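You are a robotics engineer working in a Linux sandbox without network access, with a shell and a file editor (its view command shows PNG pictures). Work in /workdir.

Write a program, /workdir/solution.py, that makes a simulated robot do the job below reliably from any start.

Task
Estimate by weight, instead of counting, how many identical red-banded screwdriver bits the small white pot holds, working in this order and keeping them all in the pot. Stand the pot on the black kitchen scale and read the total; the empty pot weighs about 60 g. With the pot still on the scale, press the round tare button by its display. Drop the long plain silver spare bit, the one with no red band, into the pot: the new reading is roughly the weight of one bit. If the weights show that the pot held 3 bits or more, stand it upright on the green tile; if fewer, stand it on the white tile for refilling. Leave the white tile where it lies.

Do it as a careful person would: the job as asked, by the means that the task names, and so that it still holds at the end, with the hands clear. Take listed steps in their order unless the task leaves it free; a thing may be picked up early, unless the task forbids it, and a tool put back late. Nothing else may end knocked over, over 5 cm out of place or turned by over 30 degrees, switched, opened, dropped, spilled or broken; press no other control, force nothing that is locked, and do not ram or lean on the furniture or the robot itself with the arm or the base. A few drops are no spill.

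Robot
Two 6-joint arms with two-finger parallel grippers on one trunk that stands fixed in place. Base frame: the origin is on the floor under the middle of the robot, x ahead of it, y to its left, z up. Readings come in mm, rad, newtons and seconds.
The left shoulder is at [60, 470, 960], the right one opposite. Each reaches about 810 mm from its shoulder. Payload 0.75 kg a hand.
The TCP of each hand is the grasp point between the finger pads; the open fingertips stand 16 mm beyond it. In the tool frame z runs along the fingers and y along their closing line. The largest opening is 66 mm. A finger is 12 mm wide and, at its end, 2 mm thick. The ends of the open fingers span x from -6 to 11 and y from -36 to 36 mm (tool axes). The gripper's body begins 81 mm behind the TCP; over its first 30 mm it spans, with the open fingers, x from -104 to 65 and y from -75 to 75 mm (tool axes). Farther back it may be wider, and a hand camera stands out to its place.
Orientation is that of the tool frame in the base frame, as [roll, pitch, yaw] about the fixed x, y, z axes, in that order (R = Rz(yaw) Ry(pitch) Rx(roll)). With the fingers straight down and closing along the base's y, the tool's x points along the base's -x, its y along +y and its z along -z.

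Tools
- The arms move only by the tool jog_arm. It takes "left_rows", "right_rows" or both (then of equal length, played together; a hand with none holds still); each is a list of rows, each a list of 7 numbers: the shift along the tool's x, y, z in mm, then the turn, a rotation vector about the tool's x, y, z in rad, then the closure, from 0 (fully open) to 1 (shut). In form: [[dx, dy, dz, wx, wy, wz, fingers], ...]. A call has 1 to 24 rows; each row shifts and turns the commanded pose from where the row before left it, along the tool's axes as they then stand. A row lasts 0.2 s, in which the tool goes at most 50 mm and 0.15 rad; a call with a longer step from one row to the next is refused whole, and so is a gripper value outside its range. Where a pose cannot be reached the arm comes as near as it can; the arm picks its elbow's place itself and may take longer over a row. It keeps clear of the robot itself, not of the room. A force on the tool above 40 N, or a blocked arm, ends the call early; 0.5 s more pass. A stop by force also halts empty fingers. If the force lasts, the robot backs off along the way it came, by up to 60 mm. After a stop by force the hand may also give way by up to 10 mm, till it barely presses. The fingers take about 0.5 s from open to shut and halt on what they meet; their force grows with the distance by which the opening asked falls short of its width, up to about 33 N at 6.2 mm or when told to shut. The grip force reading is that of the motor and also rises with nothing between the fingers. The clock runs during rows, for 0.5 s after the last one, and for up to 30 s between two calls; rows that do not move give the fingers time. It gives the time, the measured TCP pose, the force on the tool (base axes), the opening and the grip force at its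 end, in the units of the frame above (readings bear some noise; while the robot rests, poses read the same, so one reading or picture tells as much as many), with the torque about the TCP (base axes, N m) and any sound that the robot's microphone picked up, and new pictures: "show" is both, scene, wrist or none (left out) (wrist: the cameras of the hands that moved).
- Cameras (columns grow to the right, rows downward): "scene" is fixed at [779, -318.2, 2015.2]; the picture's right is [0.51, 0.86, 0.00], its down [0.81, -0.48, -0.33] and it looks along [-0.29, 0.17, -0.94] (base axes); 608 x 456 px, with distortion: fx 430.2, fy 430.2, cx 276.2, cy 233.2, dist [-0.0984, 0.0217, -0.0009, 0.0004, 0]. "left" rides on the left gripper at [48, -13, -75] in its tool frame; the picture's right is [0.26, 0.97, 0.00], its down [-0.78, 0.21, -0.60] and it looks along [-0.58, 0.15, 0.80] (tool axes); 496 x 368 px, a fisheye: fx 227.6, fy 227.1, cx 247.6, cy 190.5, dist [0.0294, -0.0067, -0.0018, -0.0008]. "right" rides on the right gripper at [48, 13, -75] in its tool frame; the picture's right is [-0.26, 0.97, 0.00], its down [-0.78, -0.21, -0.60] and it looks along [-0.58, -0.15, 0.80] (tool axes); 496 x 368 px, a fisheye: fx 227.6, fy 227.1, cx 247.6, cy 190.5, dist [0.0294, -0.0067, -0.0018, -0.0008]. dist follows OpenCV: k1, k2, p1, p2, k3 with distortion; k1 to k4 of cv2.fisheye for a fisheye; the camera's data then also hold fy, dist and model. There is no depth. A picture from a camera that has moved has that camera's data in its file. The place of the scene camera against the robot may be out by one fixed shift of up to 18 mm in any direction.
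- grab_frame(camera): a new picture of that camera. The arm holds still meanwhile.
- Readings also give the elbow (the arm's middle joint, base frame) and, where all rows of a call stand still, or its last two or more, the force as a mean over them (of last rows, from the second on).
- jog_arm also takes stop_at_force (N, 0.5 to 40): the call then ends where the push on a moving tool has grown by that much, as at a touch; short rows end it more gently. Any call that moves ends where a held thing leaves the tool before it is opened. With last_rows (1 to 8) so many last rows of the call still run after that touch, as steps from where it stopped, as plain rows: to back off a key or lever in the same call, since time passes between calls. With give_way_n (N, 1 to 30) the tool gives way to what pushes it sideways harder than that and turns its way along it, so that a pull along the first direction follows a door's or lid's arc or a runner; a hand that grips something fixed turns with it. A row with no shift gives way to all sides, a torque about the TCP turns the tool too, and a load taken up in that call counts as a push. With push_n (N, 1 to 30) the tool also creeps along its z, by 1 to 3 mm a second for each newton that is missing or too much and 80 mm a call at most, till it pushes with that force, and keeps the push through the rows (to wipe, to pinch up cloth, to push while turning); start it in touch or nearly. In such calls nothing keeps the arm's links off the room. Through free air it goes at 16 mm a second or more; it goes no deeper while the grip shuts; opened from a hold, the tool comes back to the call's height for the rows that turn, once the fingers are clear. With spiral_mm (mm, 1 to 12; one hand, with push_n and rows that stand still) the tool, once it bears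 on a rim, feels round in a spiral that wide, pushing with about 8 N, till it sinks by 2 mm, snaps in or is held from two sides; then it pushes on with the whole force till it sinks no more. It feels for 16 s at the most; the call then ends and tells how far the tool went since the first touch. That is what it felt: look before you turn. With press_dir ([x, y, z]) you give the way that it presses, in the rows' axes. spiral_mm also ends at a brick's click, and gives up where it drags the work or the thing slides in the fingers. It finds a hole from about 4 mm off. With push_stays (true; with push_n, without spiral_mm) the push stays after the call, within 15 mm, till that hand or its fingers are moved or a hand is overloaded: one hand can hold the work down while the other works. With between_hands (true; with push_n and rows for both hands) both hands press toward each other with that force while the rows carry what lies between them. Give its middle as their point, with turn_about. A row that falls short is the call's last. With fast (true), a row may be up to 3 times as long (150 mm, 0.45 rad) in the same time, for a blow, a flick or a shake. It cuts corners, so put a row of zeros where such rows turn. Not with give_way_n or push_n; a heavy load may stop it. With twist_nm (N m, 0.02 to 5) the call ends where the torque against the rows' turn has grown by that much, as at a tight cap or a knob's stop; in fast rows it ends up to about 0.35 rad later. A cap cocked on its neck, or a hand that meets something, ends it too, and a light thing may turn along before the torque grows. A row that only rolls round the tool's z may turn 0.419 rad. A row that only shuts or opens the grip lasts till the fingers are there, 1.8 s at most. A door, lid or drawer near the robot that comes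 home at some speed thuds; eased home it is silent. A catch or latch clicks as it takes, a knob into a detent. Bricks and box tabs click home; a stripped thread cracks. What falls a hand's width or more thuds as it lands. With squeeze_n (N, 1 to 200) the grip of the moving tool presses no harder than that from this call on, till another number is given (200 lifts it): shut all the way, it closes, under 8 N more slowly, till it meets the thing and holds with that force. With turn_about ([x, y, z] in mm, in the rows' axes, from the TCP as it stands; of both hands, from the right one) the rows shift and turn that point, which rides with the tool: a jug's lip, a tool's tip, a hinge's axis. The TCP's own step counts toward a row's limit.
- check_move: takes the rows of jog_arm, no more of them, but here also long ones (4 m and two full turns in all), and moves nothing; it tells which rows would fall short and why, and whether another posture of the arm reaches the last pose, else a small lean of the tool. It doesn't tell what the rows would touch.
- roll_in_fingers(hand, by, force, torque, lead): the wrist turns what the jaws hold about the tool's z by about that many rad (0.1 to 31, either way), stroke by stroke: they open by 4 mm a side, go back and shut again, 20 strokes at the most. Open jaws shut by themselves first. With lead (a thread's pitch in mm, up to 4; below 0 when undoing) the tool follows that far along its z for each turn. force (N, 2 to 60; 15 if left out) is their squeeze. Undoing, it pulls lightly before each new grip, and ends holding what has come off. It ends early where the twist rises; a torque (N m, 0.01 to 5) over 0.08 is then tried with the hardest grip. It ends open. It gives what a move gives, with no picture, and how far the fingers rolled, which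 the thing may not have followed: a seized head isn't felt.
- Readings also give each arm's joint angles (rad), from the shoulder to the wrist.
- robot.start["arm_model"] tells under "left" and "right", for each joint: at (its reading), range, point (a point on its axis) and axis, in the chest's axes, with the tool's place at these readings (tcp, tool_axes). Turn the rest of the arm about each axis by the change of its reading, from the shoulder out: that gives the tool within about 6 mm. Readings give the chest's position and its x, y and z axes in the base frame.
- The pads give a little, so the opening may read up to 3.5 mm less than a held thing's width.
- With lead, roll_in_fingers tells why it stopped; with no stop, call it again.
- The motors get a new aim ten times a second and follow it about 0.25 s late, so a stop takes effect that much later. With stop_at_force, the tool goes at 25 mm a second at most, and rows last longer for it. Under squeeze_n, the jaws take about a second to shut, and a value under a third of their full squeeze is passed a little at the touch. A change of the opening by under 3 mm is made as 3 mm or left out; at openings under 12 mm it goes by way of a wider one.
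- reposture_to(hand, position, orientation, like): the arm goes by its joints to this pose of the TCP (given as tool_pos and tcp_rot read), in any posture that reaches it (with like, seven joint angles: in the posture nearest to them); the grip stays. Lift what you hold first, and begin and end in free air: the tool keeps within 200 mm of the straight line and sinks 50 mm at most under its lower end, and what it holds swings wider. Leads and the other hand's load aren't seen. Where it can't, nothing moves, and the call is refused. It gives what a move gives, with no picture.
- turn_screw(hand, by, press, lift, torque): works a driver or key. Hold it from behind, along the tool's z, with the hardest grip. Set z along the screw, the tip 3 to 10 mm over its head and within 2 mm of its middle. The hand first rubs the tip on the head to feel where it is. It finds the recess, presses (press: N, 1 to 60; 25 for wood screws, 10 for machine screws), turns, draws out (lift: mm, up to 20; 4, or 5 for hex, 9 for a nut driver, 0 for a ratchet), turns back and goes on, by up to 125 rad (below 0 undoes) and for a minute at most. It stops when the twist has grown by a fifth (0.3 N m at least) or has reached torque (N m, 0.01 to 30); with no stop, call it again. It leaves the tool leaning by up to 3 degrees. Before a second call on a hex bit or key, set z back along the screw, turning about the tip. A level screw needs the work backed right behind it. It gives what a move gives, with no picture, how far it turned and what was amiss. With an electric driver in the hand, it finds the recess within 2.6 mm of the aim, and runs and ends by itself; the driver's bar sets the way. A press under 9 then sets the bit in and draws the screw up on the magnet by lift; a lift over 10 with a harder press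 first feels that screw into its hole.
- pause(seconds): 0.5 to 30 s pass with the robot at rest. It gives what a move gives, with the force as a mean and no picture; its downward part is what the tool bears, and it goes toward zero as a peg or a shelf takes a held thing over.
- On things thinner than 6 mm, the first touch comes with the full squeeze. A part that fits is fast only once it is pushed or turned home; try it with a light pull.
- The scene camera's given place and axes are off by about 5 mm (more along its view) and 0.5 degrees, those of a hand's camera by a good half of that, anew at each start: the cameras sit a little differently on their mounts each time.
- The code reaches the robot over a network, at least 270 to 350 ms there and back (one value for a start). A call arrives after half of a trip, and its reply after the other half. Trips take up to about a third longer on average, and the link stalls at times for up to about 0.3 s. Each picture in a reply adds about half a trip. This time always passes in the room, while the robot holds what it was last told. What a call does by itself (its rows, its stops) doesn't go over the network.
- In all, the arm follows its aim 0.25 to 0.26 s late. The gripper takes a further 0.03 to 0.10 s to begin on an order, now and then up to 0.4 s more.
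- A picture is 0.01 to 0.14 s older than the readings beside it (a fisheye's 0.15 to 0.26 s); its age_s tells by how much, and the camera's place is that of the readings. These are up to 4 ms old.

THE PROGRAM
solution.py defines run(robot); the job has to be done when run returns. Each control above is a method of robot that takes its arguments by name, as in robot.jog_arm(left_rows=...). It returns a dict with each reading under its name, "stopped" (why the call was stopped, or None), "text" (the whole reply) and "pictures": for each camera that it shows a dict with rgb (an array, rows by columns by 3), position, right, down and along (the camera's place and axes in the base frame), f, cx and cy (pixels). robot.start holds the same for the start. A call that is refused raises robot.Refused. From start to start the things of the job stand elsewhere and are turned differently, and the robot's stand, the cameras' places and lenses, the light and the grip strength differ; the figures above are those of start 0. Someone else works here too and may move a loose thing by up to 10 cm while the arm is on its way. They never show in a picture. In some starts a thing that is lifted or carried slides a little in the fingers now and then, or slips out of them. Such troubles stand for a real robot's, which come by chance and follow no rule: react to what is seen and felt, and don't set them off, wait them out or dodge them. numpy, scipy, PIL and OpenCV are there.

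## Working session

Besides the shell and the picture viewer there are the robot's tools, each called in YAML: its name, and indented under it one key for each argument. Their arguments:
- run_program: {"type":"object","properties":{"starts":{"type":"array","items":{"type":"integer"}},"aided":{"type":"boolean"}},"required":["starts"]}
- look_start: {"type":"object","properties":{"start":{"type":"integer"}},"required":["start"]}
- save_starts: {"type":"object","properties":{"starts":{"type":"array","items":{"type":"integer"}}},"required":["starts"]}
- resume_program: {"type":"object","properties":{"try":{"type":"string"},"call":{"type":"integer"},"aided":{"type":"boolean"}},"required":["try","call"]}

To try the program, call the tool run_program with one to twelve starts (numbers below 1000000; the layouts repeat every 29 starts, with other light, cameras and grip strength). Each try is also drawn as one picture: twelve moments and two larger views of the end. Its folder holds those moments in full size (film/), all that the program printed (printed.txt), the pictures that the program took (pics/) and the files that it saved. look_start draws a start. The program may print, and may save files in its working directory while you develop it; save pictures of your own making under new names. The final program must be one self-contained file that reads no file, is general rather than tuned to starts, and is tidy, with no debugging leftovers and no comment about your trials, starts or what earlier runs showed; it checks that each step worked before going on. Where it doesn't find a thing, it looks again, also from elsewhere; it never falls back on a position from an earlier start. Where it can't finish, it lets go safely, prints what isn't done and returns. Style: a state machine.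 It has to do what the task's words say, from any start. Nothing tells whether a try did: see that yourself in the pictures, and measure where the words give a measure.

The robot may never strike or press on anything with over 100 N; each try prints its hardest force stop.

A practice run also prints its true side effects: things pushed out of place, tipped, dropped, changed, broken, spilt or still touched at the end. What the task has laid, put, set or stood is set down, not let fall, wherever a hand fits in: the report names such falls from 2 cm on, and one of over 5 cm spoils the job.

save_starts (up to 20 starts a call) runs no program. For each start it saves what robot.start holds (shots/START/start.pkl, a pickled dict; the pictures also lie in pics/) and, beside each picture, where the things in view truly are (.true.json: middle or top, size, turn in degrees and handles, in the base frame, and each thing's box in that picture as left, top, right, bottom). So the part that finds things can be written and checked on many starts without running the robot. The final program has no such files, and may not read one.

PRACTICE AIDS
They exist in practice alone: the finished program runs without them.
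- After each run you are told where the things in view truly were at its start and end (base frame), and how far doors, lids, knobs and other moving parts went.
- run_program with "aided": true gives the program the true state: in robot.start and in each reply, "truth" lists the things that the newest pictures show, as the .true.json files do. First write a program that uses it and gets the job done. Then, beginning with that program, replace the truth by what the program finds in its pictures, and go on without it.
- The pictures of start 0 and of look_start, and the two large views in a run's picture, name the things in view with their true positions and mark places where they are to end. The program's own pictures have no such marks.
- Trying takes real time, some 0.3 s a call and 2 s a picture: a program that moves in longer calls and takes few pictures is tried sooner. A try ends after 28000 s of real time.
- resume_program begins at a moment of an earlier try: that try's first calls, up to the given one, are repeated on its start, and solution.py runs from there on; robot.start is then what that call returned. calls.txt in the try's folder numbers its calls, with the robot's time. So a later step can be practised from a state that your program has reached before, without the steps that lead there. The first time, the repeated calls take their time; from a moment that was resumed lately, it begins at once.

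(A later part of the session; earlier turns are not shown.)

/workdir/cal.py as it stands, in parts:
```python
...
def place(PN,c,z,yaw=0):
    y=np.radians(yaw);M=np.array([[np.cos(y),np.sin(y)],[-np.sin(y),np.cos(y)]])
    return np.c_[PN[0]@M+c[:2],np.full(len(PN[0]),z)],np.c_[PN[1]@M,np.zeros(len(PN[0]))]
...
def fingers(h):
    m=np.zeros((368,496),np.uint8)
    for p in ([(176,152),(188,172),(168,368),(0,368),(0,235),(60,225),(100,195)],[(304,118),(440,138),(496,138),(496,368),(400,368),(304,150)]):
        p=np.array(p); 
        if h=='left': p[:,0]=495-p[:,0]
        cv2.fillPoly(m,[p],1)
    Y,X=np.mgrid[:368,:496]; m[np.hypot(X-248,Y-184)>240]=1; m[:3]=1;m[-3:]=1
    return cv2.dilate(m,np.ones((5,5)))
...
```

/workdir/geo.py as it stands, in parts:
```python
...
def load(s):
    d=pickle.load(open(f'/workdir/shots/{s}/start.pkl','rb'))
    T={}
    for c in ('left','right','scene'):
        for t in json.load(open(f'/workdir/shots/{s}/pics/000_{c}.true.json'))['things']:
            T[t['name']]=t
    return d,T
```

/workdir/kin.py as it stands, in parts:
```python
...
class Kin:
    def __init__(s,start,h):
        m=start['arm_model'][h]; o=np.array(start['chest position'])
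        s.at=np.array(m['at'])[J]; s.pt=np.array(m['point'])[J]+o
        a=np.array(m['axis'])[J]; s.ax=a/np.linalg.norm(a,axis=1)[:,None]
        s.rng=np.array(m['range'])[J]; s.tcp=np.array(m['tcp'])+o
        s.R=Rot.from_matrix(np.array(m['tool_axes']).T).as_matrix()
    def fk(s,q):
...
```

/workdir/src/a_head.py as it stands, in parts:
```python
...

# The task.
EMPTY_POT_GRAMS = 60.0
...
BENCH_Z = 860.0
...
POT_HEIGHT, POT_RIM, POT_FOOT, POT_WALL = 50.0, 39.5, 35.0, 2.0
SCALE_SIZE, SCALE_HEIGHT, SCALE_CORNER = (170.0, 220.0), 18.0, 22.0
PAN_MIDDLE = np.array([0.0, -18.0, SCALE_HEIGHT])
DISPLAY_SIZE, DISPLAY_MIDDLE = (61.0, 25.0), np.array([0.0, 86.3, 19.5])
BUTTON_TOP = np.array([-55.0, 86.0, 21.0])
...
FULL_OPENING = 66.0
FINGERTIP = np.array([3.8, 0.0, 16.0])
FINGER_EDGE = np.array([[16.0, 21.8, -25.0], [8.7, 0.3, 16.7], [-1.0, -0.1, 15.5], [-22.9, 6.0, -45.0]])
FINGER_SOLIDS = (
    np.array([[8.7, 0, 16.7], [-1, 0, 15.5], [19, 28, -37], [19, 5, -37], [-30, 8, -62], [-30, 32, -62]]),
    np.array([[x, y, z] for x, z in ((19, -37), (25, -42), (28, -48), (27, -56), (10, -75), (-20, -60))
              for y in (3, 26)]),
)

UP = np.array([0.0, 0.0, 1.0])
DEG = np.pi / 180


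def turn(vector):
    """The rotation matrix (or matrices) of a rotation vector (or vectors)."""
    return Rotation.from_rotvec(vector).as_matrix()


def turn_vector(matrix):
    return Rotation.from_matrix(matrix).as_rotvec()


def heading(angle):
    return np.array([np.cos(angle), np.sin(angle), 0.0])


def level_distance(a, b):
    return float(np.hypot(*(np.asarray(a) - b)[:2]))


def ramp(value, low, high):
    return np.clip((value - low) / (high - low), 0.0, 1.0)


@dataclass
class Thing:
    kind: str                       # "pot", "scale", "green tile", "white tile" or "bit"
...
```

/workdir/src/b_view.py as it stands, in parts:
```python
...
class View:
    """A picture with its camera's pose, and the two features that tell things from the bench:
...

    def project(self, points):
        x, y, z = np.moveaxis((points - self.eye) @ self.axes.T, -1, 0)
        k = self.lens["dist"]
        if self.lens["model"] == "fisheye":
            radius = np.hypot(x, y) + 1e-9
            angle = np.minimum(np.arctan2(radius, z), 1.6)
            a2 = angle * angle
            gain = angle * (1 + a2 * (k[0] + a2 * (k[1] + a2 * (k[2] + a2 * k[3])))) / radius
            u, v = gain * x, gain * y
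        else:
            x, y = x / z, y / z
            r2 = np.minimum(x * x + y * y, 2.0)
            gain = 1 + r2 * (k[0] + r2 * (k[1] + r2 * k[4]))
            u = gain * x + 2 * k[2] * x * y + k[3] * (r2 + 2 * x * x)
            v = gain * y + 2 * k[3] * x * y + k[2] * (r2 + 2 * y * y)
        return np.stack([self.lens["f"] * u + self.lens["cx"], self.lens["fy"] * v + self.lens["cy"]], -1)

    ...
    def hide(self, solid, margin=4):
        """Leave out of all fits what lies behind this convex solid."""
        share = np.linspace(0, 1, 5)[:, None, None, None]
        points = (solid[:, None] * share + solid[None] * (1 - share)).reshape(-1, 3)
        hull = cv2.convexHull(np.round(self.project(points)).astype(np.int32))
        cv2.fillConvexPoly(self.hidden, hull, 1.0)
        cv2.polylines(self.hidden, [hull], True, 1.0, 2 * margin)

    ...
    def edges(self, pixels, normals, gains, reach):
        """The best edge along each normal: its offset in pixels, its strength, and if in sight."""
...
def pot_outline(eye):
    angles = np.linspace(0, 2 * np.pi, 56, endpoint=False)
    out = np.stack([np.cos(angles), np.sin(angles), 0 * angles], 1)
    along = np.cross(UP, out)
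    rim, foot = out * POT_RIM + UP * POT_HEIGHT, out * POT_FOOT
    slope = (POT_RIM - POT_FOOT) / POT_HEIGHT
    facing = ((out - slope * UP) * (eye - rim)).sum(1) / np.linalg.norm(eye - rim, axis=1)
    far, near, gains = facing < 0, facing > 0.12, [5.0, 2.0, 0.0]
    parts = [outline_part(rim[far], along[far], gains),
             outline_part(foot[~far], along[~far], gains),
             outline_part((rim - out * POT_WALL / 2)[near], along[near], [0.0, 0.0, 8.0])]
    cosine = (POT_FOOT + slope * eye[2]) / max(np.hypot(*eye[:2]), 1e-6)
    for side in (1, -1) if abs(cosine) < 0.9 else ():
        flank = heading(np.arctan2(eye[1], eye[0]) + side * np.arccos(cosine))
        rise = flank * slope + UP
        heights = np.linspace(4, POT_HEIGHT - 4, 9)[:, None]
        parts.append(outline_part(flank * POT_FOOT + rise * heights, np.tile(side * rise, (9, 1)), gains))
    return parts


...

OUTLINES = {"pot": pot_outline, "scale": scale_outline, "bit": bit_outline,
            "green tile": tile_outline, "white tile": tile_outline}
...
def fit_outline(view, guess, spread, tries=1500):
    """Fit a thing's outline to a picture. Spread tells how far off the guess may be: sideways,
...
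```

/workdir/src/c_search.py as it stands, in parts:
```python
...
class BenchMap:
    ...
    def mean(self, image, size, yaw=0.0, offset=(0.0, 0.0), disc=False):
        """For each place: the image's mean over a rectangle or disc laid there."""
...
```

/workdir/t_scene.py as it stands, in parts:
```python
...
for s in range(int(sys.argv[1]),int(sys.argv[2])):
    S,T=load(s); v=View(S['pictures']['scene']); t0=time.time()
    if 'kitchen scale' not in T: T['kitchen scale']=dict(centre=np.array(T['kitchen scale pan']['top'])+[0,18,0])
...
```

```bash
cd /workdir; cat > src/e_arm.py <<'E'


# ---------------------------------------------------------------------------------------------
# An arm

def tool_axes(azimuth, tilt=0.0, lean=0.0, roll=0.0):
    """Fingers down, then tilted toward the azimuth, leaned to its left and rolled about themselves."""
    return (turn(UP * azimuth) @ turn([lean, 0, 0]) @ turn([0, -tilt, 0]) @ np.diag([-1.0, 1.0, -1.0])
            @ turn(UP * roll))


def finger_points(points, opening, side):
    return (points + [0, opening / 2, 0]) * [1, side, 1]


class Arm:
    """Moves one arm to poses. The joints are soft, so each command leads its joint by the lag
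    that is expected for the way it moves, and what lag remains is learned after each move."""

    JOINTS = [0, 1, 3, 4, 5, 6]
    # Lag in mrad of a [rising, falling] joint, per [1, level reach of upper arm, forearm, hand].
    LAG = np.array([[[-3, 0, 0, 0], [11, 10, -14, 4], [-10, 0, 11, -2], [-1, 0, 0, 0], [-6, 0, 0, 7], [-3, 0, 0, 0]],
                    [[2, 0, 0, 0], [6, 26, 22, 5], [-39, 0, 55, -3], [4, 0, 0, 0], [2, 0, 0, 6], [1, 0, 0, 0]]])

    def __init__(self, robot, name):
        self.robot, self.name = robot, name
        self.side = 1 if name == "right" else -1        # the side of the arm on which the bench's middle lies
        model, chest = robot.start["arm_model"][name], np.array(robot.start["chest position"])
        self.zero, self.limits, axes, points = (np.array(model[k])[self.JOINTS] for k in ("at", "range", "axis", "point"))
        self.joint_axes, self.joint_points = axes / np.linalg.norm(axes, axis=1)[:, None], points + chest
        self.zero_pose = Pose(model["tcp"] + chest, Rotation.from_matrix(np.transpose(model["tool_axes"])).as_matrix())
        self.shoulder = self.joint_points[1]
        self.links = np.linalg.norm(np.diff([*self.joint_points[[1, 2, 4]], self.zero_pose.place], axis=0), axis=1)
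        self.misread = np.eye(3)        # the true tool axes within the read ones
        self.calibrated = False
        self.mount_error, self.mount_support = np.zeros(3), 0.0
        self.extra_lag, self.falling = np.zeros((2, 6)), np.zeros(6, int)
        self.opening, self.aim = FULL_OPENING, None
        self.take_readings(robot.start)
        self.fit_camera_mount(robot.start["pictures"][name])

    # Kinematics

    def forward(self, joints):
        """The read pose at these joint angles, and each joint's axis and a point on it."""
        whole, shift, axes, points = np.eye(3), np.zeros(3), [], []
        turns = turn(self.joint_axes * (joints - self.zero)[:, None])
        for step, axis, point in zip(turns, self.joint_axes, self.joint_points):
            axes.append(whole @ axis)
            points.append(whole @ point + shift)
            shift, whole = shift + whole @ (point - step @ point), whole @ step
        return Pose(whole @ self.zero_pose.place + shift, whole @ self.zero_pose.axes), np.array(axes), np.array(points)

    def inverse(self, pose, joints):
        """The joint angles nearest to the given ones at which the arm reads this pose."""
        for _ in range(60):
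            now, axes, points = self.forward(joints)
            error = np.r_[pose.place - now.place, 200 * turn_vector(pose.axes @ now.axes.T)]
            if np.abs(error).max() < 0.02:
                return joints
            jacobian = np.hstack([np.cross(axes, now.place - points), 200 * axes])
            step = np.linalg.solve(jacobian @ jacobian.T + 9 * np.eye(6), jacobian @ error)
            joints = joints + step * min(1.0, 0.2 / np.abs(step).max())
        raise Setback(f"the {self.name} arm cannot reach there")

    def bearing(self, place):
        x, y, _ = place - self.shoulder
        return np.arctan2(y, x)

    def slack(self, pose):
        """By how much the arm is short of its full stretch at this pose."""
        wrist = pose.back(self.links[2]).place
        return self.links[:2].sum() - np.linalg.norm(wrist - self.shoulder)

    def path(self, start, goal, step):
        """Poses from start to goal that sweep round the shoulder."""
        def coordinates(pose):
            azimuth = self.bearing(pose.place)
            return np.r_[level_distance(pose.place, self.shoulder), azimuth, pose.place[2],
                         turn_vector(tool_axes(azimuth).T @ pose.axes)]

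        first, last = coordinates(start), coordinates(goal)
        length = max(np.linalg.norm(goal.place - start.place), 350 * np.linalg.norm(turn_vector(start.axes.T @ goal.axes)))
        for radius, azimuth, height, *tilt in np.linspace(first, last, int(length / step) + 2)[1:]:
            yield Pose(np.r_[self.shoulder[:2], height] + radius * heading(azimuth), tool_axes(azimuth) @ turn(tilt))

    # Readings

    def take_readings(self, reply):
        self.read = Pose(np.array(reply[f"{self.name}_tool_pos"], float),
                         Rotation.from_euler("xyz", reply[f"{self.name}_tcp_rot"]).as_matrix())
        self.joints = self.inverse(self.read, np.array(reply[f"{self.name}_joint angles"])[self.JOINTS])
        self.width = reply[f"{self.name}_width"]

    @property
    def pose(self):
        return Pose(self.read.place, self.read.axes @ self.misread)

    # Moving

    def park(self):
        goal = Pose(np.array([300.0, 1.15 * self.shoulder[1], 1120.0]), tool_axes(0.0))
        if self.aim is None:
            reply = self.robot.reposture_to(hand=self.name, position=goal.place.tolist(), orientation=[np.pi, 0.0, np.pi])
            self.take_readings(reply)
            self.aim = self.read if reply["stopped"] else goal
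        elif np.linalg.norm(self.read.place - goal.place) > 40:
            self.move(self.lifted(self.pose), goal, step=FAST)

    def command(self, joints):
        """The pose to command so that the arm comes to rest at these joint angles."""
        pose, _, points = self.forward(joints)
        reaches = [level_distance(p, self.shoulder) for p in (points[1], points[2], points[4], pose.place)]
        lag = self.LAG @ np.r_[1, np.diff(reaches) / self.links] / 1000 + self.extra_lag
        led = joints - lag[self.falling, np.arange(6)]
        if (led < self.limits[:, 0]).any() or (led > self.limits[:, 1]).any():
            raise Setback(f"a joint of the {self.name} arm is at its limit")
        return self.forward(led)[0]

    def play(self, commands):
        """Send commanded poses as rows. Returns why the arm was stopped, if it was."""
        rows, closure = [], 1 - self.opening / FULL_OPENING
        for command in commands:
            shift, twist = command.place - self.aim.place, turn_vector(self.aim.axes.T @ command.axes)
            count = int(max(np.linalg.norm(shift) / 48, np.linalg.norm(twist) / 0.14)) + 1
            for part in range(count):
                axes = self.aim.axes @ turn(twist * part / count)
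                rows.append([*(shift @ axes / count).tolist(), *(twist / count).tolist(), closure])
            self.aim = command
        rows += [[0.0] * 6 + [closure]] * 2
        for first in range(0, len(rows), 24):
            reply = self.robot.jog_arm(**{f"{self.name}_rows": rows[first:first + 24]})
            self.take_readings(reply)
            if reply["stopped"]:
                self.aim = self.read
                return reply["stopped"]
        return None

    def move(self, *goals, step=GENTLE, free=True):
        """Pass through these true poses. A move that is not free may end in touch with something."""
        joints, turning_point, here, commands = self.joints, self.joints, self.pose, []
        for goal in goals:
            for pose in self.path(here, goal, step):
                joints = self.inverse(Pose(pose.place, pose.axes @ self.misread.T), joints)
                moved = np.abs(joints - turning_point) > 0.0015
                self.falling = np.where(moved, joints < turning_point, self.falling).astype(int)
                turning_point = np.where(moved, joints, turning_point)
                commands.append(self.command(joints))
            here = goal
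        stopped = self.play(commands)
        if stopped:
            raise Setback(f"the {self.name} arm was stopped: {stopped}")
        if free:
            self.extra_lag[self.falling, np.arange(6)] += 0.85 * (self.joints - joints)
            self.extra_lag = self.extra_lag.clip(-0.03, 0.03)

    def settle(self, goal, tolerance=2.0):
        for _ in range(4):
            if np.linalg.norm(self.read.place - goal.place) < tolerance:
                break
            self.move(goal)

    @staticmethod
    def lifted(pose):
        """This pose, drawn back along the fingers to a height at which the hand clears everything."""
        return pose.back(max(CLEAR_HEIGHT - pose.place[2], 0.0) / -pose.axes[2, 2])

    def travel(self, goal):
        self.move(self.lifted(self.pose), self.lifted(goal), step=FAST)
        self.move(goal)

    def lower_to_touch(self, goal, beyond=20.0):
        """From just above the goal, go down until the hand no longer follows. Returns how far
        under the goal that was, or None if nothing was met."""
        self.move(goal, free=False)
        for depth in np.arange(5.0, beyond + 6.0, 5.0):
            height = self.read.place[2]
            self.move(goal.shifted(-depth * UP), free=False)
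            if height - self.read.place[2] < 2.0:
                return goal.place[2] - self.read.place[2]
        return None

    def ease(self):
        """Stop pressing."""
        self.play([self.command(self.joints)])

    def set_opening(self, opening):
        if opening != self.opening:
            self.opening = opening
            self.play([self.aim])

    # Seeing

    def fit_camera_mount(self, picture):
        """Find where the camera truly sits on the hand from the outline of the open fingers."""
        view = View(picture)
        view.carry(self.read, Pose(np.zeros(3), np.eye(3)))
        points, tangents = finger_outline(self.width)
        gains, shift = np.tile([0.0, -2.0, 0.0], (len(points), 1)), np.zeros(3)
        for reach in (14.0, 10.0, 6.0, 4.0, 3.0):
            pixels, normals = view.normals(points + shift, tangents)
            offsets, strength, seen = view.edges(pixels, normals, gains, reach)
            targets, weights = pixels + offsets[:, None] * normals, ramp(strength, 0.2, 0.6) * seen
            result = least_squares(
                lambda trial: np.r_[weights * ((view.project(points + trial) - targets) * normals).sum(1), 0.15 * trial],
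                shift, loss="soft_l1", f_scale=0.5)
            shift = result.x
        support = np.mean(weights * (np.abs(result.fun[:-3]) < 0.8))
        if support > self.mount_support:
            self.mount_error, self.mount_support = shift, support

    def look(self):
        picture = self.robot.grab_frame(camera=self.name)["pictures"][self.name]
        if self.width > 60 and self.mount_support < 0.9:
            self.fit_camera_mount(picture)
        view, pose = View(picture), self.pose
        view.carry(self.read, Pose(pose.to_base(-self.mount_error), pose.axes))
        view.pivot = pose.place
        for solid in FINGER_SOLIDS:
            for side in (1, -1):
                view.hide(pose.to_base(finger_points(solid, self.width, side)))
        return view

    def learn_orientation(self, camera_turn):
        self.misread = self.read.axes.T @ turn(camera_turn) @ self.pose.axes
        self.calibrated = True
E
python - <<'E'
import re
p='/workdir/src/a_head.py'; s=open(p).read()
s=s.replace('''@dataclass
class Thing:''','''class Setback(Exception):
    """A step did not work out."""


@dataclass
class Pose:
    place: np.ndarray
    axes: np.ndarray                # as columns

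    def to_base(self, points):
        return np.asarray(points) @ self.axes.T + self.place

    def to_own(self, points):
        return (np.asarray(points) - self.place) @ self.axes

    def shifted(self, shift):
        return Pose(self.place + shift, self.axes)

    def back(self, distance):
        return self.shifted(-distance * self.axes[:, 2])


@dataclass
class Thing:''')
s=s.replace('''UP = np.array''','''# Moving.
GENTLE, FAST = 18.0, 38.0           # mm a row
CLEAR_HEIGHT = BENCH_Z + 130.0      # an empty hand travels at least this high

UP = np.array''')
open(p,'w').write(s)
p='/workdir/src/b_view.py'; s=open(p).read()
s=s.replace('''    def project(self, points):''','''    def carry(self, old, new):
        """Move the camera along with a frame that goes from one pose to another."""
        self.eye, self.axes = new.to_base(old.to_own(self.eye)), self.axes @ old.axes @ new.axes.T

    def project(self, points):''')
s=s.replace('''OUTLINES = {''','''def finger_outline(opening):
    points, tangents = [], []
    for side in (1, -1):
        corners = finger_points(FINGER_EDGE, opening, side)
        for a, b, shares in zip(corners, corners[1:], ((0.1, 0.93, 14), (0.2, 0.8, 5), (0.05, 0.75, 16))):
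            points += [a + share * (b - a) for share in np.linspace(*shares)]
            tangents += [side * (b - a) / np.linalg.norm(b - a)] * shares[2]
    return np.array(points), np.array(tangents)


OUTLINES = {''')
open(p,'w').write(s)
E
cat > lib.py <<'E'
import glob
exec(''.join(open(f).read() for f in sorted(glob.glob('/workdir/src/[a-z]_*.py'))))
np.set_printoptions(precision=1,suppress=True,linewidth=200)
E
cat > /tmp/t.py <<'E'
import sys; sys.path.insert(0,'/workdir')
from lib import *
from geo import load
class R: pass
for s in range(0,40):
    r=R(); r.start=load(s)[0]
    o=[]
    for h in('right','left'):
        a=Arm(r,h); o.append('%s %.2f'%(a.mount_error,a.mount_support))
    print(s,o,a.links)
E
python /tmp/t.py
```

```text
0 ['[-2.5  0.1  0.1] 1.00', '[ 1.5 -3.9 -7.9] 0.93'] [305.9 300.  199.8]
1 ['[-1.1 -3.1  2.9] 0.89', '[-0.5  1.9  3.9] 0.85'] [305.8 300.  199.7]
2 ['[-3.6  0.   0.7] 0.91', '[-3.5  2.   4.7] 0.84'] [305.9 300.  199.7]
3 ['[1.5 0.4 0.8] 0.88', '[ 0.4  1.6 -2.2] 0.79'] [305.9 300.  199.7]
4 ['[2.4 0.4 0.5] 0.92', '[-4.3 -0.7  2.2] 0.70'] [305.9 299.9 199.7]
5 ['[ 1.5 -0.4 -2.7] 0.99', '[-1.7 -1.1 -0.2] 0.89'] [305.9 300.  199.7]
6 ['[-2.  -0.2  1.6] 0.95', '[-2.8 -1.6  2.2] 0.82'] [305.9 300.  199.7]
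7 ['[0.4 0.6 0. ] 0.97', '[ 1.3 -4.8 -1.9] 0.86'] [305.9 300.  199.8]
8 ['[-2.4  1.5  3.3] 0.90', '[ 3.7 -0.2 -4.4] 0.83'] [305.8 300.  199.7]
9 ['[-0.6 -0.2 -4.1] 0.95', '[ 0.6 -2.3 -0.2] 0.89'] [305.9 300.  199.8]
10 ['[ 1.  -1.3  1.4] 0.98', '[0.8 0.1 1.8] 0.85'] [305.9 300.  199.7]
11 ['[-3.1 -2.1  3.3] 0.92', '[ 0.8  1.1 -1. ] 0.80'] [305.9 299.9 199.7]
12 ['[ 1.7 -2.1 -2.5] 0.88', '[-1.  -0.6  0.6] 0.98'] [305.9 299.9 199.7]
13 ['[ 2.2 -0.9 -2.6] 0.97', '[ 0.4 -0.8 -0.2] 0.91'] [305.8 300.  199.7]
14 ['[-1.   2.4 -3.8] 0.99', '[-0.  -1.  -2.5] 0.94'] [305.9 300.  199.8]
15 ['[ 2.6 -0.4 -0.9] 0.64', '[-1.5  3.3 -0.9] 0.81'] [305.9 300.  199.7]
16 ['[-5.6 -0.4  6.8] 0.90', '[ 0.2 -0.3 -0.4] 0.90'] [305.8 300.  199.7]
17 ['[-3.   1.3  5.3] 0.95', '[-0.2 -2.   2.4] 0.75'] [305.8 300.  199.8]
18 ['[2.  0.9 4.9] 0.93', '[-2.7 -1.9  5.7] 0.96'] [305.8 300.  199.7]
19 ['[ 2.  -0.9  0.1] 0.67', '[-3.1 -0.5  1.5] 0.93'] [305.9 300.  199.8]
20 ['[-1.5 -1.  -0.8] 0.94', '[-1.8 -4.5 -6. ] 0.89'] [305.8 300.  199.7]
21 ['[ 0.2 -0.6 -1.1] 1.00', '[ 2.7 -0.5 -5.8] 0.94'] [305.8 300.  199.7]
22 ['[ 0.3 -0.   1.2] 0.89', '[ 0.2  0.8 -4.3] 0.94'] [305.9 300.  199.7]
23 ['[ 1.  -3.2 -1.3] 0.90', '[-6.2  3.2  4.9] 0.96'] [305.9 300.  199.7]
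24 ['[ 0.6 -0.2  1.1] 0.96', '[ 2.7  3.1 -0.1] 0.92'] [305.9 300.  199.8]
25 ['[ 1.7  1.4 -5.6] 0.95', '[ 1.9 -1.9 -4.9] 0.79'] [305.9 300.  199.7]
26 ['[-1.6 -1.1  4.6] 0.99', '[0.1 1.8 2.1] 0.83'] [305.8 300.  199.7]
27 ['[ 3.2 -2.3  1. ] 0.85', '[-3.6  1.4 -2.4] 0.95'] [305.8 300.  199.7]
28 ['[-0.2 -1.6  3.4] 0.98', '[ 3.7 -0.6 -9.6] 0.87'] [305.8 300.  199.7]
29 ['[ 1.7  0.6 -0.6] 0.99', '[-1.7 -1.1 -1.2] 0.94'] [305.8 300.  199.7]
30 ['[ 2.4  4.1 -3.1] 0.96', '[ 3.  -0.7 -7.4] 0.80'] [305.8 300.  199.8]
31 ['[ 4.2 -3.3 -0.7] 0.80', '[ 0.8 -1.9  4.4] 0.82'] [305.9 300.  199.7]
32 ['[ 0.6 -1.7  2. ] 0.89', '[ 3.6  1.7 -0.6] 0.74'] [305.9 299.9 199.7]
33 ['[ 0.7 -1.8  0.3] 0.79', '[-0.5  0.2 -0.2] 0.84'] [305.9 300.  199.7]
34 ['[ 2.7 -2.3 -0.9] 0.76', '[ 2.5  2.7 -1.1] 0.81'] [305.8 300.1 199.7]
35 ['[-0.6 -3.3  1.3] 0.91', '[-3.3  0.8  7.6] 0.79'] [305.9 300.  199.8]
36 ['[-2.5  1.4 -0.2] 0.89', '[-1.   1.1  4.3] 0.84'] [305.9 300.  199.8]
37 ['[1.9 0.4 2.8] 0.96', '[ 0.7 -1.6 -4.6] 0.81'] [305.9 299.9 199.7]
38 ['[-1.6 -0.1  4.8] 0.99', '[ 1.5 -0.4 -6.2] 0.86'] [305.9 300.  199.8]
39 ['[0.2 0.  1.9] 0.96', '[-1.2 -1.8  0.2] 0.91'] [305.8 300.  199.7]
```

```bash
cd /workdir; cat > src/f_plan.py <<'E'


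# ---------------------------------------------------------------------------------------------
# Choosing poses

def effort(arm, pose):
    """How hard a pose is: far tilted fingers and a straight elbow both count against it."""
    slack, tilt = arm.slack(pose), np.arccos(np.clip(-pose.axes[2, 2], -1, 1))
    return (tilt / (10 * DEG)) ** 2 + (max(45 - slack, 0) / 10) ** 2 if slack > 6 else np.inf


def pointing(axes, point, in_hand=FINGERTIP):
    """The pose with these axes that brings a point of the hand to a point of the room."""
    return Pose(point - axes @ in_hand, axes)


def hand_points(opening):
    """Points on the parts of the hand that are the first to meet anything."""
    share = np.linspace(0, 1, 24)[:, None, None]
    edges = (FINGER_SOLIDS[0][[0, 0, 1, 1]] * (1 - share) + FINGER_SOLIDS[0][[2, 3, 4, 5]] * share).reshape(-1, 3)
    body = [[x, y, -81] for x in np.linspace(-104, 65, 12) for y in np.linspace(-75, 75, 11)]
    return np.vstack([finger_points(edges, opening, 1), finger_points(edges, opening, -1), body])


def wall_gap(pot, points):
    """The least distance of these points from the pot's wall."""
    x, y, z = pot.to_own(points).T
    wall = POT_FOOT + POT_SLOPE * np.minimum(z, POT_HEIGHT) - POT_WALL / 2
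    return np.hypot(np.hypot(x, y) - wall, np.maximum(z - POT_HEIGHT, 0)).min() - POT_WALL / 2


def pot_solid(pot):
    ring = np.array([heading(angle) for angle in np.linspace(0, 2 * np.pi, 12, endpoint=False)])
    return pot.to_base(np.vstack([ring * POT_FOOT, ring * POT_RIM + UP * POT_HEIGHT]))


def looking_pose(arm, point, distance, swing=0.0):
    """A pose from which the hand's camera sees the point clear of the fingers."""
    poses = (pointing(tool_axes(arm.bearing(point) + swing, tilt), point, np.array([20.0, 0.0, distance]))
             for tilt in TILTS)
    return min(poses, key=lambda pose: effort(arm, pose))


def wall_grip(arm, place, tilt):
    """The pose that pinches the side wall of a pot standing at this place."""
    azimuth = arm.bearing(place) + arm.side * 15 * DEG
    along_wall = POT_GRIP_DEPTH * np.tan(tilt) / 2
    radius = POT_RIM - POT_SLOPE * POT_GRIP_DEPTH - POT_WALL / 2 - along_wall ** 2 / (2 * POT_RIM)
    tip = (place + along_wall * heading(azimuth) + arm.side * radius * heading(azimuth + np.pi / 2)
           + (POT_HEIGHT - POT_GRIP_DEPTH) * UP)
    return pointing(tool_axes(azimuth, tilt, -arm.side * POT_SLOPE), tip)


def carry_effort(arm, places):
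    """The effort of holding the pot at all these places with one grip, and that grip's tilt."""
    return min((max(effort(arm, wall_grip(arm, place + CARRY_GAP * UP, tilt)) for place in places), tilt)
               for tilt in TILTS)


def bit_grip(arm, bit):
    """The pose that takes the lying bit across its middle."""
    along = arm.bearing(bit.place) + (bit.yaw - arm.bearing(bit.place) + np.pi / 2) % np.pi - np.pi / 2
    poses = [(pointing(tool_axes(along, tilt, lean), bit.place), lean)
             for tilt in np.r_[0.0, TILTS] for lean in np.arange(-20, 21, 5) * DEG]
    return min(poses, key=lambda option: effort(arm, option[0]) + (option[1] / (5 * DEG)) ** 2)[0]
E
python - <<'E'
p='/workdir/src/a_head.py'; s=open(p).read()
s=s.replace('''SCALE_SIZE, SCALE_HEIGHT,''','''POT_SLOPE = (POT_RIM - POT_FOOT) / POT_HEIGHT
SCALE_SIZE, SCALE_HEIGHT,''')
s=s.replace('''
UP = np.array([0.0, 0.0, 1.0])
DEG = np.pi / 180
''','''TILTS = np.arange(10, 56, 3) * DEG  # of the fingers from straight down
POT_GRIP_DEPTH = 19.0
CARRY_GAP = 16.0                    # between a carried thing and what lies under it
''')
s=s.replace('''# The task.''','''UP = np.array([0.0, 0.0, 1.0])
DEG = np.pi / 180

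# The task.''')
open(p,'w').write(s)
p='/workdir/src/b_view.py'; s=open(p).read()
s=s.replace("    slope = (POT_RIM - POT_FOOT) / POT_HEIGHT\n","").replace("slope","POT_SLOPE")
open(p,'w').write(s)
E
cat > dev/exp3.py <<'E'
import pickle
np.set_printoptions(precision=1,suppress=True,linewidth=200)
N={'pot':'glue pot','scale':'kitchen scale','green tile':'green subway tile','white tile':'white subway tile','bit':'long driver bit'}
LOG=[]; TR={}
class Spy:
    def __init__(s,r): s.r=r; s.start=r.start; s.Refused=r.Refused; s.note(r.start)
    def note(s,r):
        for t in r.get('truth',[]): TR[t['name']]=t
        s.last=r; return r
    def __getattr__(s,n): return lambda **k: s.note(getattr(s.r,n)(**k))
def run(robot):
    robot=Spy(robot)
    try: go(robot)
    finally: pickle.dump((robot.start,LOG),open('log.pkl','wb'))
def go(robot):
    R,L=Arm(robot,'right'),Arm(robot,'left')
    om=Arm.move
    def mv(s,*g,**k):
        try: om(s,*g,**k)
        except Setback as e: print('SETBACK',e); om(s,g[-1],**k)
        print('   mv',s.name[0],g[-1].place,'err',s.read.place-g[-1].place,'elbow %.2f'%s.joints[2],'F %.0f'%np.linalg.norm(robot.last[s.name+'_contact_force']),'w',s.width,s.falling,s.extra_lag[s.falling,np.arange(6)]*1000)
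    Arm.move=mv
    R.park();L.park(); print(R.read.place,L.read.place)
    robot.grab_frame(camera='scene')
    def true(k):
        t=TR[N[k]]; return Thing(k,np.r_[t['centre'][:2],t['foot_top_z'][0]],(t['yaw']-(180 if k=='scale' else 0))*DEG)
    T={k:true(k) for k in N}
    def refit(a,k,spread,tag='',hide=False):
        v=a.look()
        if hide: v.hide(pot_solid(T['pot']))
        f=fit_outline(v,T[k],spread); LOG.append((tag,k,v,T[k],f,true(k),a.pose,a.width,a.name))
        print('FIT',tag,k,'sup %.2f %.2f'%(f.support,f.in_sight),'vs true',f.thing.place-true(k).place,'yaw %.1f'%((f.thing.yaw-true(k).yaw)/DEG),'cam',f.camera_turn/DEG,'step',f.thing.place-T[k].place,TR[N[k]].get('tilt'))
        if f.support>.5: T[k]=f.thing
        return f
    def calib(a):
        a.travel(looking_pose(a,T['scale'].to_base([0,20,18]),130))
        f=refit(a,'scale',(12,6,1*DEG,4*DEG),'calib'); a.learn_orientation(f.camera_turn)
    calib(R)
    spot=T['scale'].to_base(PAN_MIDDLE+[-20,15,0])
    def carry(a,spot):
        e,tilt=carry_effort(a,[T['pot'].place,spot]); print('effort',e,tilt/DEG)
        a.travel(wall_grip(a,T['pot'].place,tilt).back(85)); refit(a,'pot',(12,6,0,1.5*DEG),'far')
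        a.opening=42.
        a.move(wall_grip(a,T['pot'].place,tilt).back(45)); refit(a,'pot',(4,4,0,1*DEG),'near')
        g=wall_grip(a,T['pot'].place,tilt); a.settle(g.back(45),3); a.move(g); a.settle(g); refit(a,'pot',(3,3,0,1*DEG),'at')
        a.set_opening(0.); print('grip',a.width,robot.last[a.name+'_grasp_force'],robot.last[a.name+'_contact_force'])
        refit(a,'pot',(3,3,0,3*DEG),'gripped')
        p0=a.pose; up=max(spot[2],T['pot'].place[2],878)+CARRY_GAP-T['pot'].place[2]
        a.move(p0.shifted(up*UP)); T['pot'].place=T['pot'].place+a.pose.place-p0.place
        f=refit(a,'pot',(3,3,0,3*DEG),'lifted'); print('w',a.width)
        seen=Pose(a.pose.place,turn(f.camera_turn)@a.pose.axes); foot=seen.to_own(T['pot'].place); axis=UP@seen.axes
        axes=turn(UP*(a.bearing(spot)-a.bearing(T['pot'].place)))@seen.axes
        goal=pointing(axes,spot,foot)
        a.move(goal.shifted(UP*(878+CARRY_GAP-spot[2]))); T['pot'].place=a.pose.to_base(foot)
        refit(a,'pot',(3,3,0,3*DEG),'over'); refit(a,'scale' if spot[2]>870 else 'green tile',(6,4,1*DEG,1.5*DEG),'target',True)
        a.move(goal.shifted(UP*8));a.settle(goal.shifted(UP*8)); print('touch',a.lower_to_touch(goal)); a.ease()
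        T['pot'].place=a.pose.to_base(foot)
        a.set_opening(42.); a.move(a.pose.back(50)); a.opening=66.; a.move(a.pose.back(35)); refit(a,'pot',(4,4,0,1*DEG),'placed'); print('off',true('pot').place-spot)
    carry(R,spot)
    def display(a,tag):
        a.travel(looking_pose(a,T['scale'].to_base(DISPLAY_MIDDLE),70)); refit(a,'scale',(8,5,1*DEG,1.5*DEG),tag,True)
    display(R,'total'); R.park(); calib(L); display(L,'total')
    def bp(a):
        b=T['scale'].to_base(BUTTON_TOP)
        return min((pointing(tool_axes(a.bearing(b),t),b) for t in TILTS),key=lambda p:effort(a,p))
    L.travel(bp(L).back(50)); refit(L,'scale',(5,4,1*DEG,1*DEG),'button',True)
    L.opening=0.; g=bp(L); L.move(g.shifted(UP*20)); L.move(g.shifted(UP*8));L.settle(g.shifted(UP*8)); print('touch',L.lower_to_touch(g))
    refit(L,'scale',(5,4,1*DEG,1*DEG),'pressing',True); print(TR['kitchen scale tare button'])
    L.move(g.shifted(UP*25)); L.opening=66.; display(L,'tared'); L.park()
    R.travel(bit_grip(R,T['bit']).back(80)); refit(R,'bit',(12,4,5*DEG,1*DEG),'far')
    R.opening=30.; R.move(bit_grip(R,T['bit']).back(25)); refit(R,'bit',(4,4,3*DEG,.5*DEG),'near')
    g=bit_grip(R,T['bit']); R.move(g.shifted(UP*10)); R.settle(g.shifted(UP*10)); print('touch',R.lower_to_touch(g)); R.ease(); refit(R,'bit',(3,3,3*DEG,.5*DEG),'at')
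    R.set_opening(0.); print('grip',R.width); p0=R.pose
    ends=p0.to_own(p0.to_base(FINGERTIP)+3*UP+np.outer([-25,25],heading(T['bit'].yaw)))
    R.move(p0.shifted(UP*90)); print('w',R.width)
    c=T['pot'].place; tilt=max(40*DEG,carry_effort(R,[c])[1]); ax=tool_axes(R.bearing(c),tilt)
    d=pointing(ax,c,ends.mean(0)); d=d.shifted(UP*(c[2]+25-d.to_base(ends)[:,2].min())); print('gap',wall_gap(T['pot'],d.to_base(hand_points(16))))
    R.move(d.shifted(UP*45)); refit(R,'pot',(5,4,0,1*DEG),'with bit'); d=d.shifted(T['pot'].place-c)
    R.settle(d.shifted(UP*45),3); R.move(d); R.settle(d); refit(R,'pot',(3,3,0,1*DEG),'bit in'); R.set_opening(18.); R.move(d.shifted(UP*40)); R.opening=66.
    display(R,'bit'); R.park(); display(L,'bit')
    L.travel(looking_pose(L,T['green tile'].place,100)); refit(L,'green tile',(12,5,2*DEG,1.5*DEG),'tile')
    carry(L,T['green tile'].place+8*UP); refit(L,'green tile',(5,5,2*DEG,1.5*DEG),'tile after',True)
    display(L,'empty'); L.park(); r=robot.grab_frame(camera='scene')
E
cat > build.sh <<'E'
#!/bin/bash
# build.sh [extra file]: concatenates the parts into solution.py
cd /workdir; cat src/[a-z]_*.py $1 > solution.py
E
chmod +x build.sh; ./build.sh dev/exp3.py; python -c "import solution"
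```

```text
(no output)
```

run_program:
  starts: [1]
  aided: true

```text
start 1: the program crashed; ended at 197 s after 113 calls; force stops 0; side effects: none; picture: runs/005_start1/film.png
truly, at the start (base frame, mm): glue pot middle [607.0, -244.0, 885.0], turned 74.0 degrees; kitchen scale pan top [620.0, -54.0, 878.0], turned 180.0 degrees; kitchen scale tare button middle [565.0, 50.0, 879.0], slid to -0.0 (shut 0.0, open 2.0); long driver bit middle [547.0, -345.0, 863.0], turned -147.0 degrees; green subway tile middle [638.0, 149.0, 864.0], turned -164.0 degrees; white subway tile middle [630.0, -460.0, 864.0], turned -8.0 degrees; driver bit middle [595.0, -245.0, 873.0], turned 74.0 degrees; kitchen scale middle [620.0, -36.0, 869.0], turned 180.0 degrees; driver bit middle [606.0, -248.0, 873.0], turned 74.0 degrees; driver bit middle [616.0, -251.0, 873.0], turned 74.0 degrees
truly, at the end (base frame, mm): glue pot middle [640.0, 147.0, 893.0], turned 106.0 degrees; kitchen scale pan top [620.0, -54.0, 878.0], turned 180.0 degrees; kitchen scale tare button middle [565.0, 50.0, 879.0], slid to -0.0 (shut 0.0, open 2.0); long driver bit middle [598.0, -273.0, 863.0], turned -150.0 degrees; green subway tile middle [638.0, 149.0, 864.0], turned -164.0 degrees; white subway tile middle [630.0, -460.0, 864.0], turned -8.0 degrees; patched panel middle [620.0, 630.0, 869.0], turned -90.0 degrees
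truly, parts that move: kitchen scale tare button slides from 0 (shut) to 2 (open) mm: -0 at the start, -0 to 2 on the way, -0 at the end; trim bench middle drawer slides from 0 (shut) to 360 (open) mm: 0 at the start, 0 to 0 on the way, 0 at the end; trim bench right drawer slides from 0 (shut) to 360 (open) mm: 0 at the start, 0 to 0 on the way, 0 at the end; trim bench left drawer slides from 0 (shut) to 360 (open) mm: 0 at the start, 0 to 0 on the way, 0 at the end
err [ 0.1 -0.4 -3.5] elbow 0.71 F 12 w 6.1 [0 1 1 1 0 0] [  1.5  10.4  -7.9 -17.5   8.4  19. ]
FIT lifted pot sup 0.71 0.57 vs true [-2.   2.8  9.3] yaw -20.0 cam [4.2 3.  1. ] step [ 2.1 -0.4 -0.7] 6
w 6.1
   mv l [616.2 121.5 939.2] err [-0.8 -0.9  0.4] elbow 1.26 F 26 w 6.1 [1 1 0 1 1 0] [-0.9 10.   0.1 -1.1 -0.4 -0.9]
FIT over pot sup 0.69 0.58 vs true [-0.8  2.5  5.5] yaw -34.0 cam [ 1.1  1.  -0.3] step [0.  0.8 0.1] 1
FIT target green tile sup 1.00 0.42 vs true [-0.3  1.3  3.3] yaw 0.6 cam [-0.5  0.1 -0.7] step [-0.   1.5  1.6] 0
   mv l [616.2 121.5 922.9] err [ 0.  -0.1 -2.9] elbow 1.28 F 6 w 6.1 [1 0 0 0 1 1] [-1.7  2.5 -0.5 -2.4 -0.2  2.5]
   mv l [616.2 121.5 922.9] err [ 0.5  1.1 -0.6] elbow 1.28 F 19 w 6.1 [1 1 0 1 1 0] [-2.1  9.3  3.6 -6.6 -6.7  8.4]
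   mv l [616.2 121.5 914.9] err [0.2 0.2 2.8] elbow 1.28 F 7 w 6.1 [1 0 0 0 1 1] [-2.1  2.5  3.6 -2.4 -6.7  2.5]
   mv l [616.2 121.5 909.9] err [ 1.3 -0.2  7.5] elbow 1.29 F 10 w 6.1 [1 0 0 0 1 1] [-2.1  2.5  3.6 -2.4 -6.7  2.5]
touch -2.529815412651601
   mv l [588.5 143.9 951.7] err [ 1.2 -2.8  6.6] elbow 1.44 F 22 w 42.1 [1 1 0 0 0 1] [ 0.5  6.4 -5.2 -2.3  8.2  2.3]
   mv l [569.6 157.3 981.9] err [ 0.  -0.3  1. ] elbow 1.54 F 21 w 66.0 [1 1 0 0 0 1] [ 2.1  4.3 -2.1 -6.1  0.4  3.6]
FIT placed pot sup 0.67 1.00 vs true [-2.6  3.7  4.6] yaw -32.0 cam [ 0.   0.8 -0.2] step [-1.7  2.4  0.3] 0
off [ 2.3 -1.8 -1.7]
FIT tile after green tile sup 0.98 0.53 vs true [0.7 3.6 3.7] yaw 0.8 cam [ 0.   0.1 -0.4] step [1.  2.3 0.3] 0
   mv l [574.9  82.7 990. ] err [-0.8  1.6 -1.8] elbow 1.05 F 27 w 66.0 [0 0 1 1 0 0] [-1.  -0.3  0.5 -0.3 -1.1 -0.1]
   mv l [599.7  64.1 949. ] err [ 0.6 -0.4  0.3] elbow 0.87 F 31 w 66.0 [0 0 1 1 0 0] [ -2.1   6.1 -13.9   4.9  11.   -6.7]
FIT empty scale sup 0.99 0.80 vs true [ 0.8 -1.8  1.4] yaw 0.3 cam [-0.  -0.2 -0.1] step [-0.2  0.  -0.1] 0
   mv l [ 300.   540.2 1120. ] err [-0.2  2.7 -0.4] elbow 1.74 F 15 w 66.0 [1 1 0 1 0 1] [-1.3  1.4  1.6 -2.3  3.5 -2.6]
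Traceback (most recent call last):
  File "solution.py", line 732, in run
    finally: pickle.dump((robot.start,LOG),open('log.pkl','wb'))
             ~~~~~~~~~~~^^^^^^^^^^^^^^^^^^^^^^^^^^^^^^^^^^^^^^^^
_pickle.PicklingError: Can't pickle <class '<run_path>.View'>: import of module '<run_path>' failed
```

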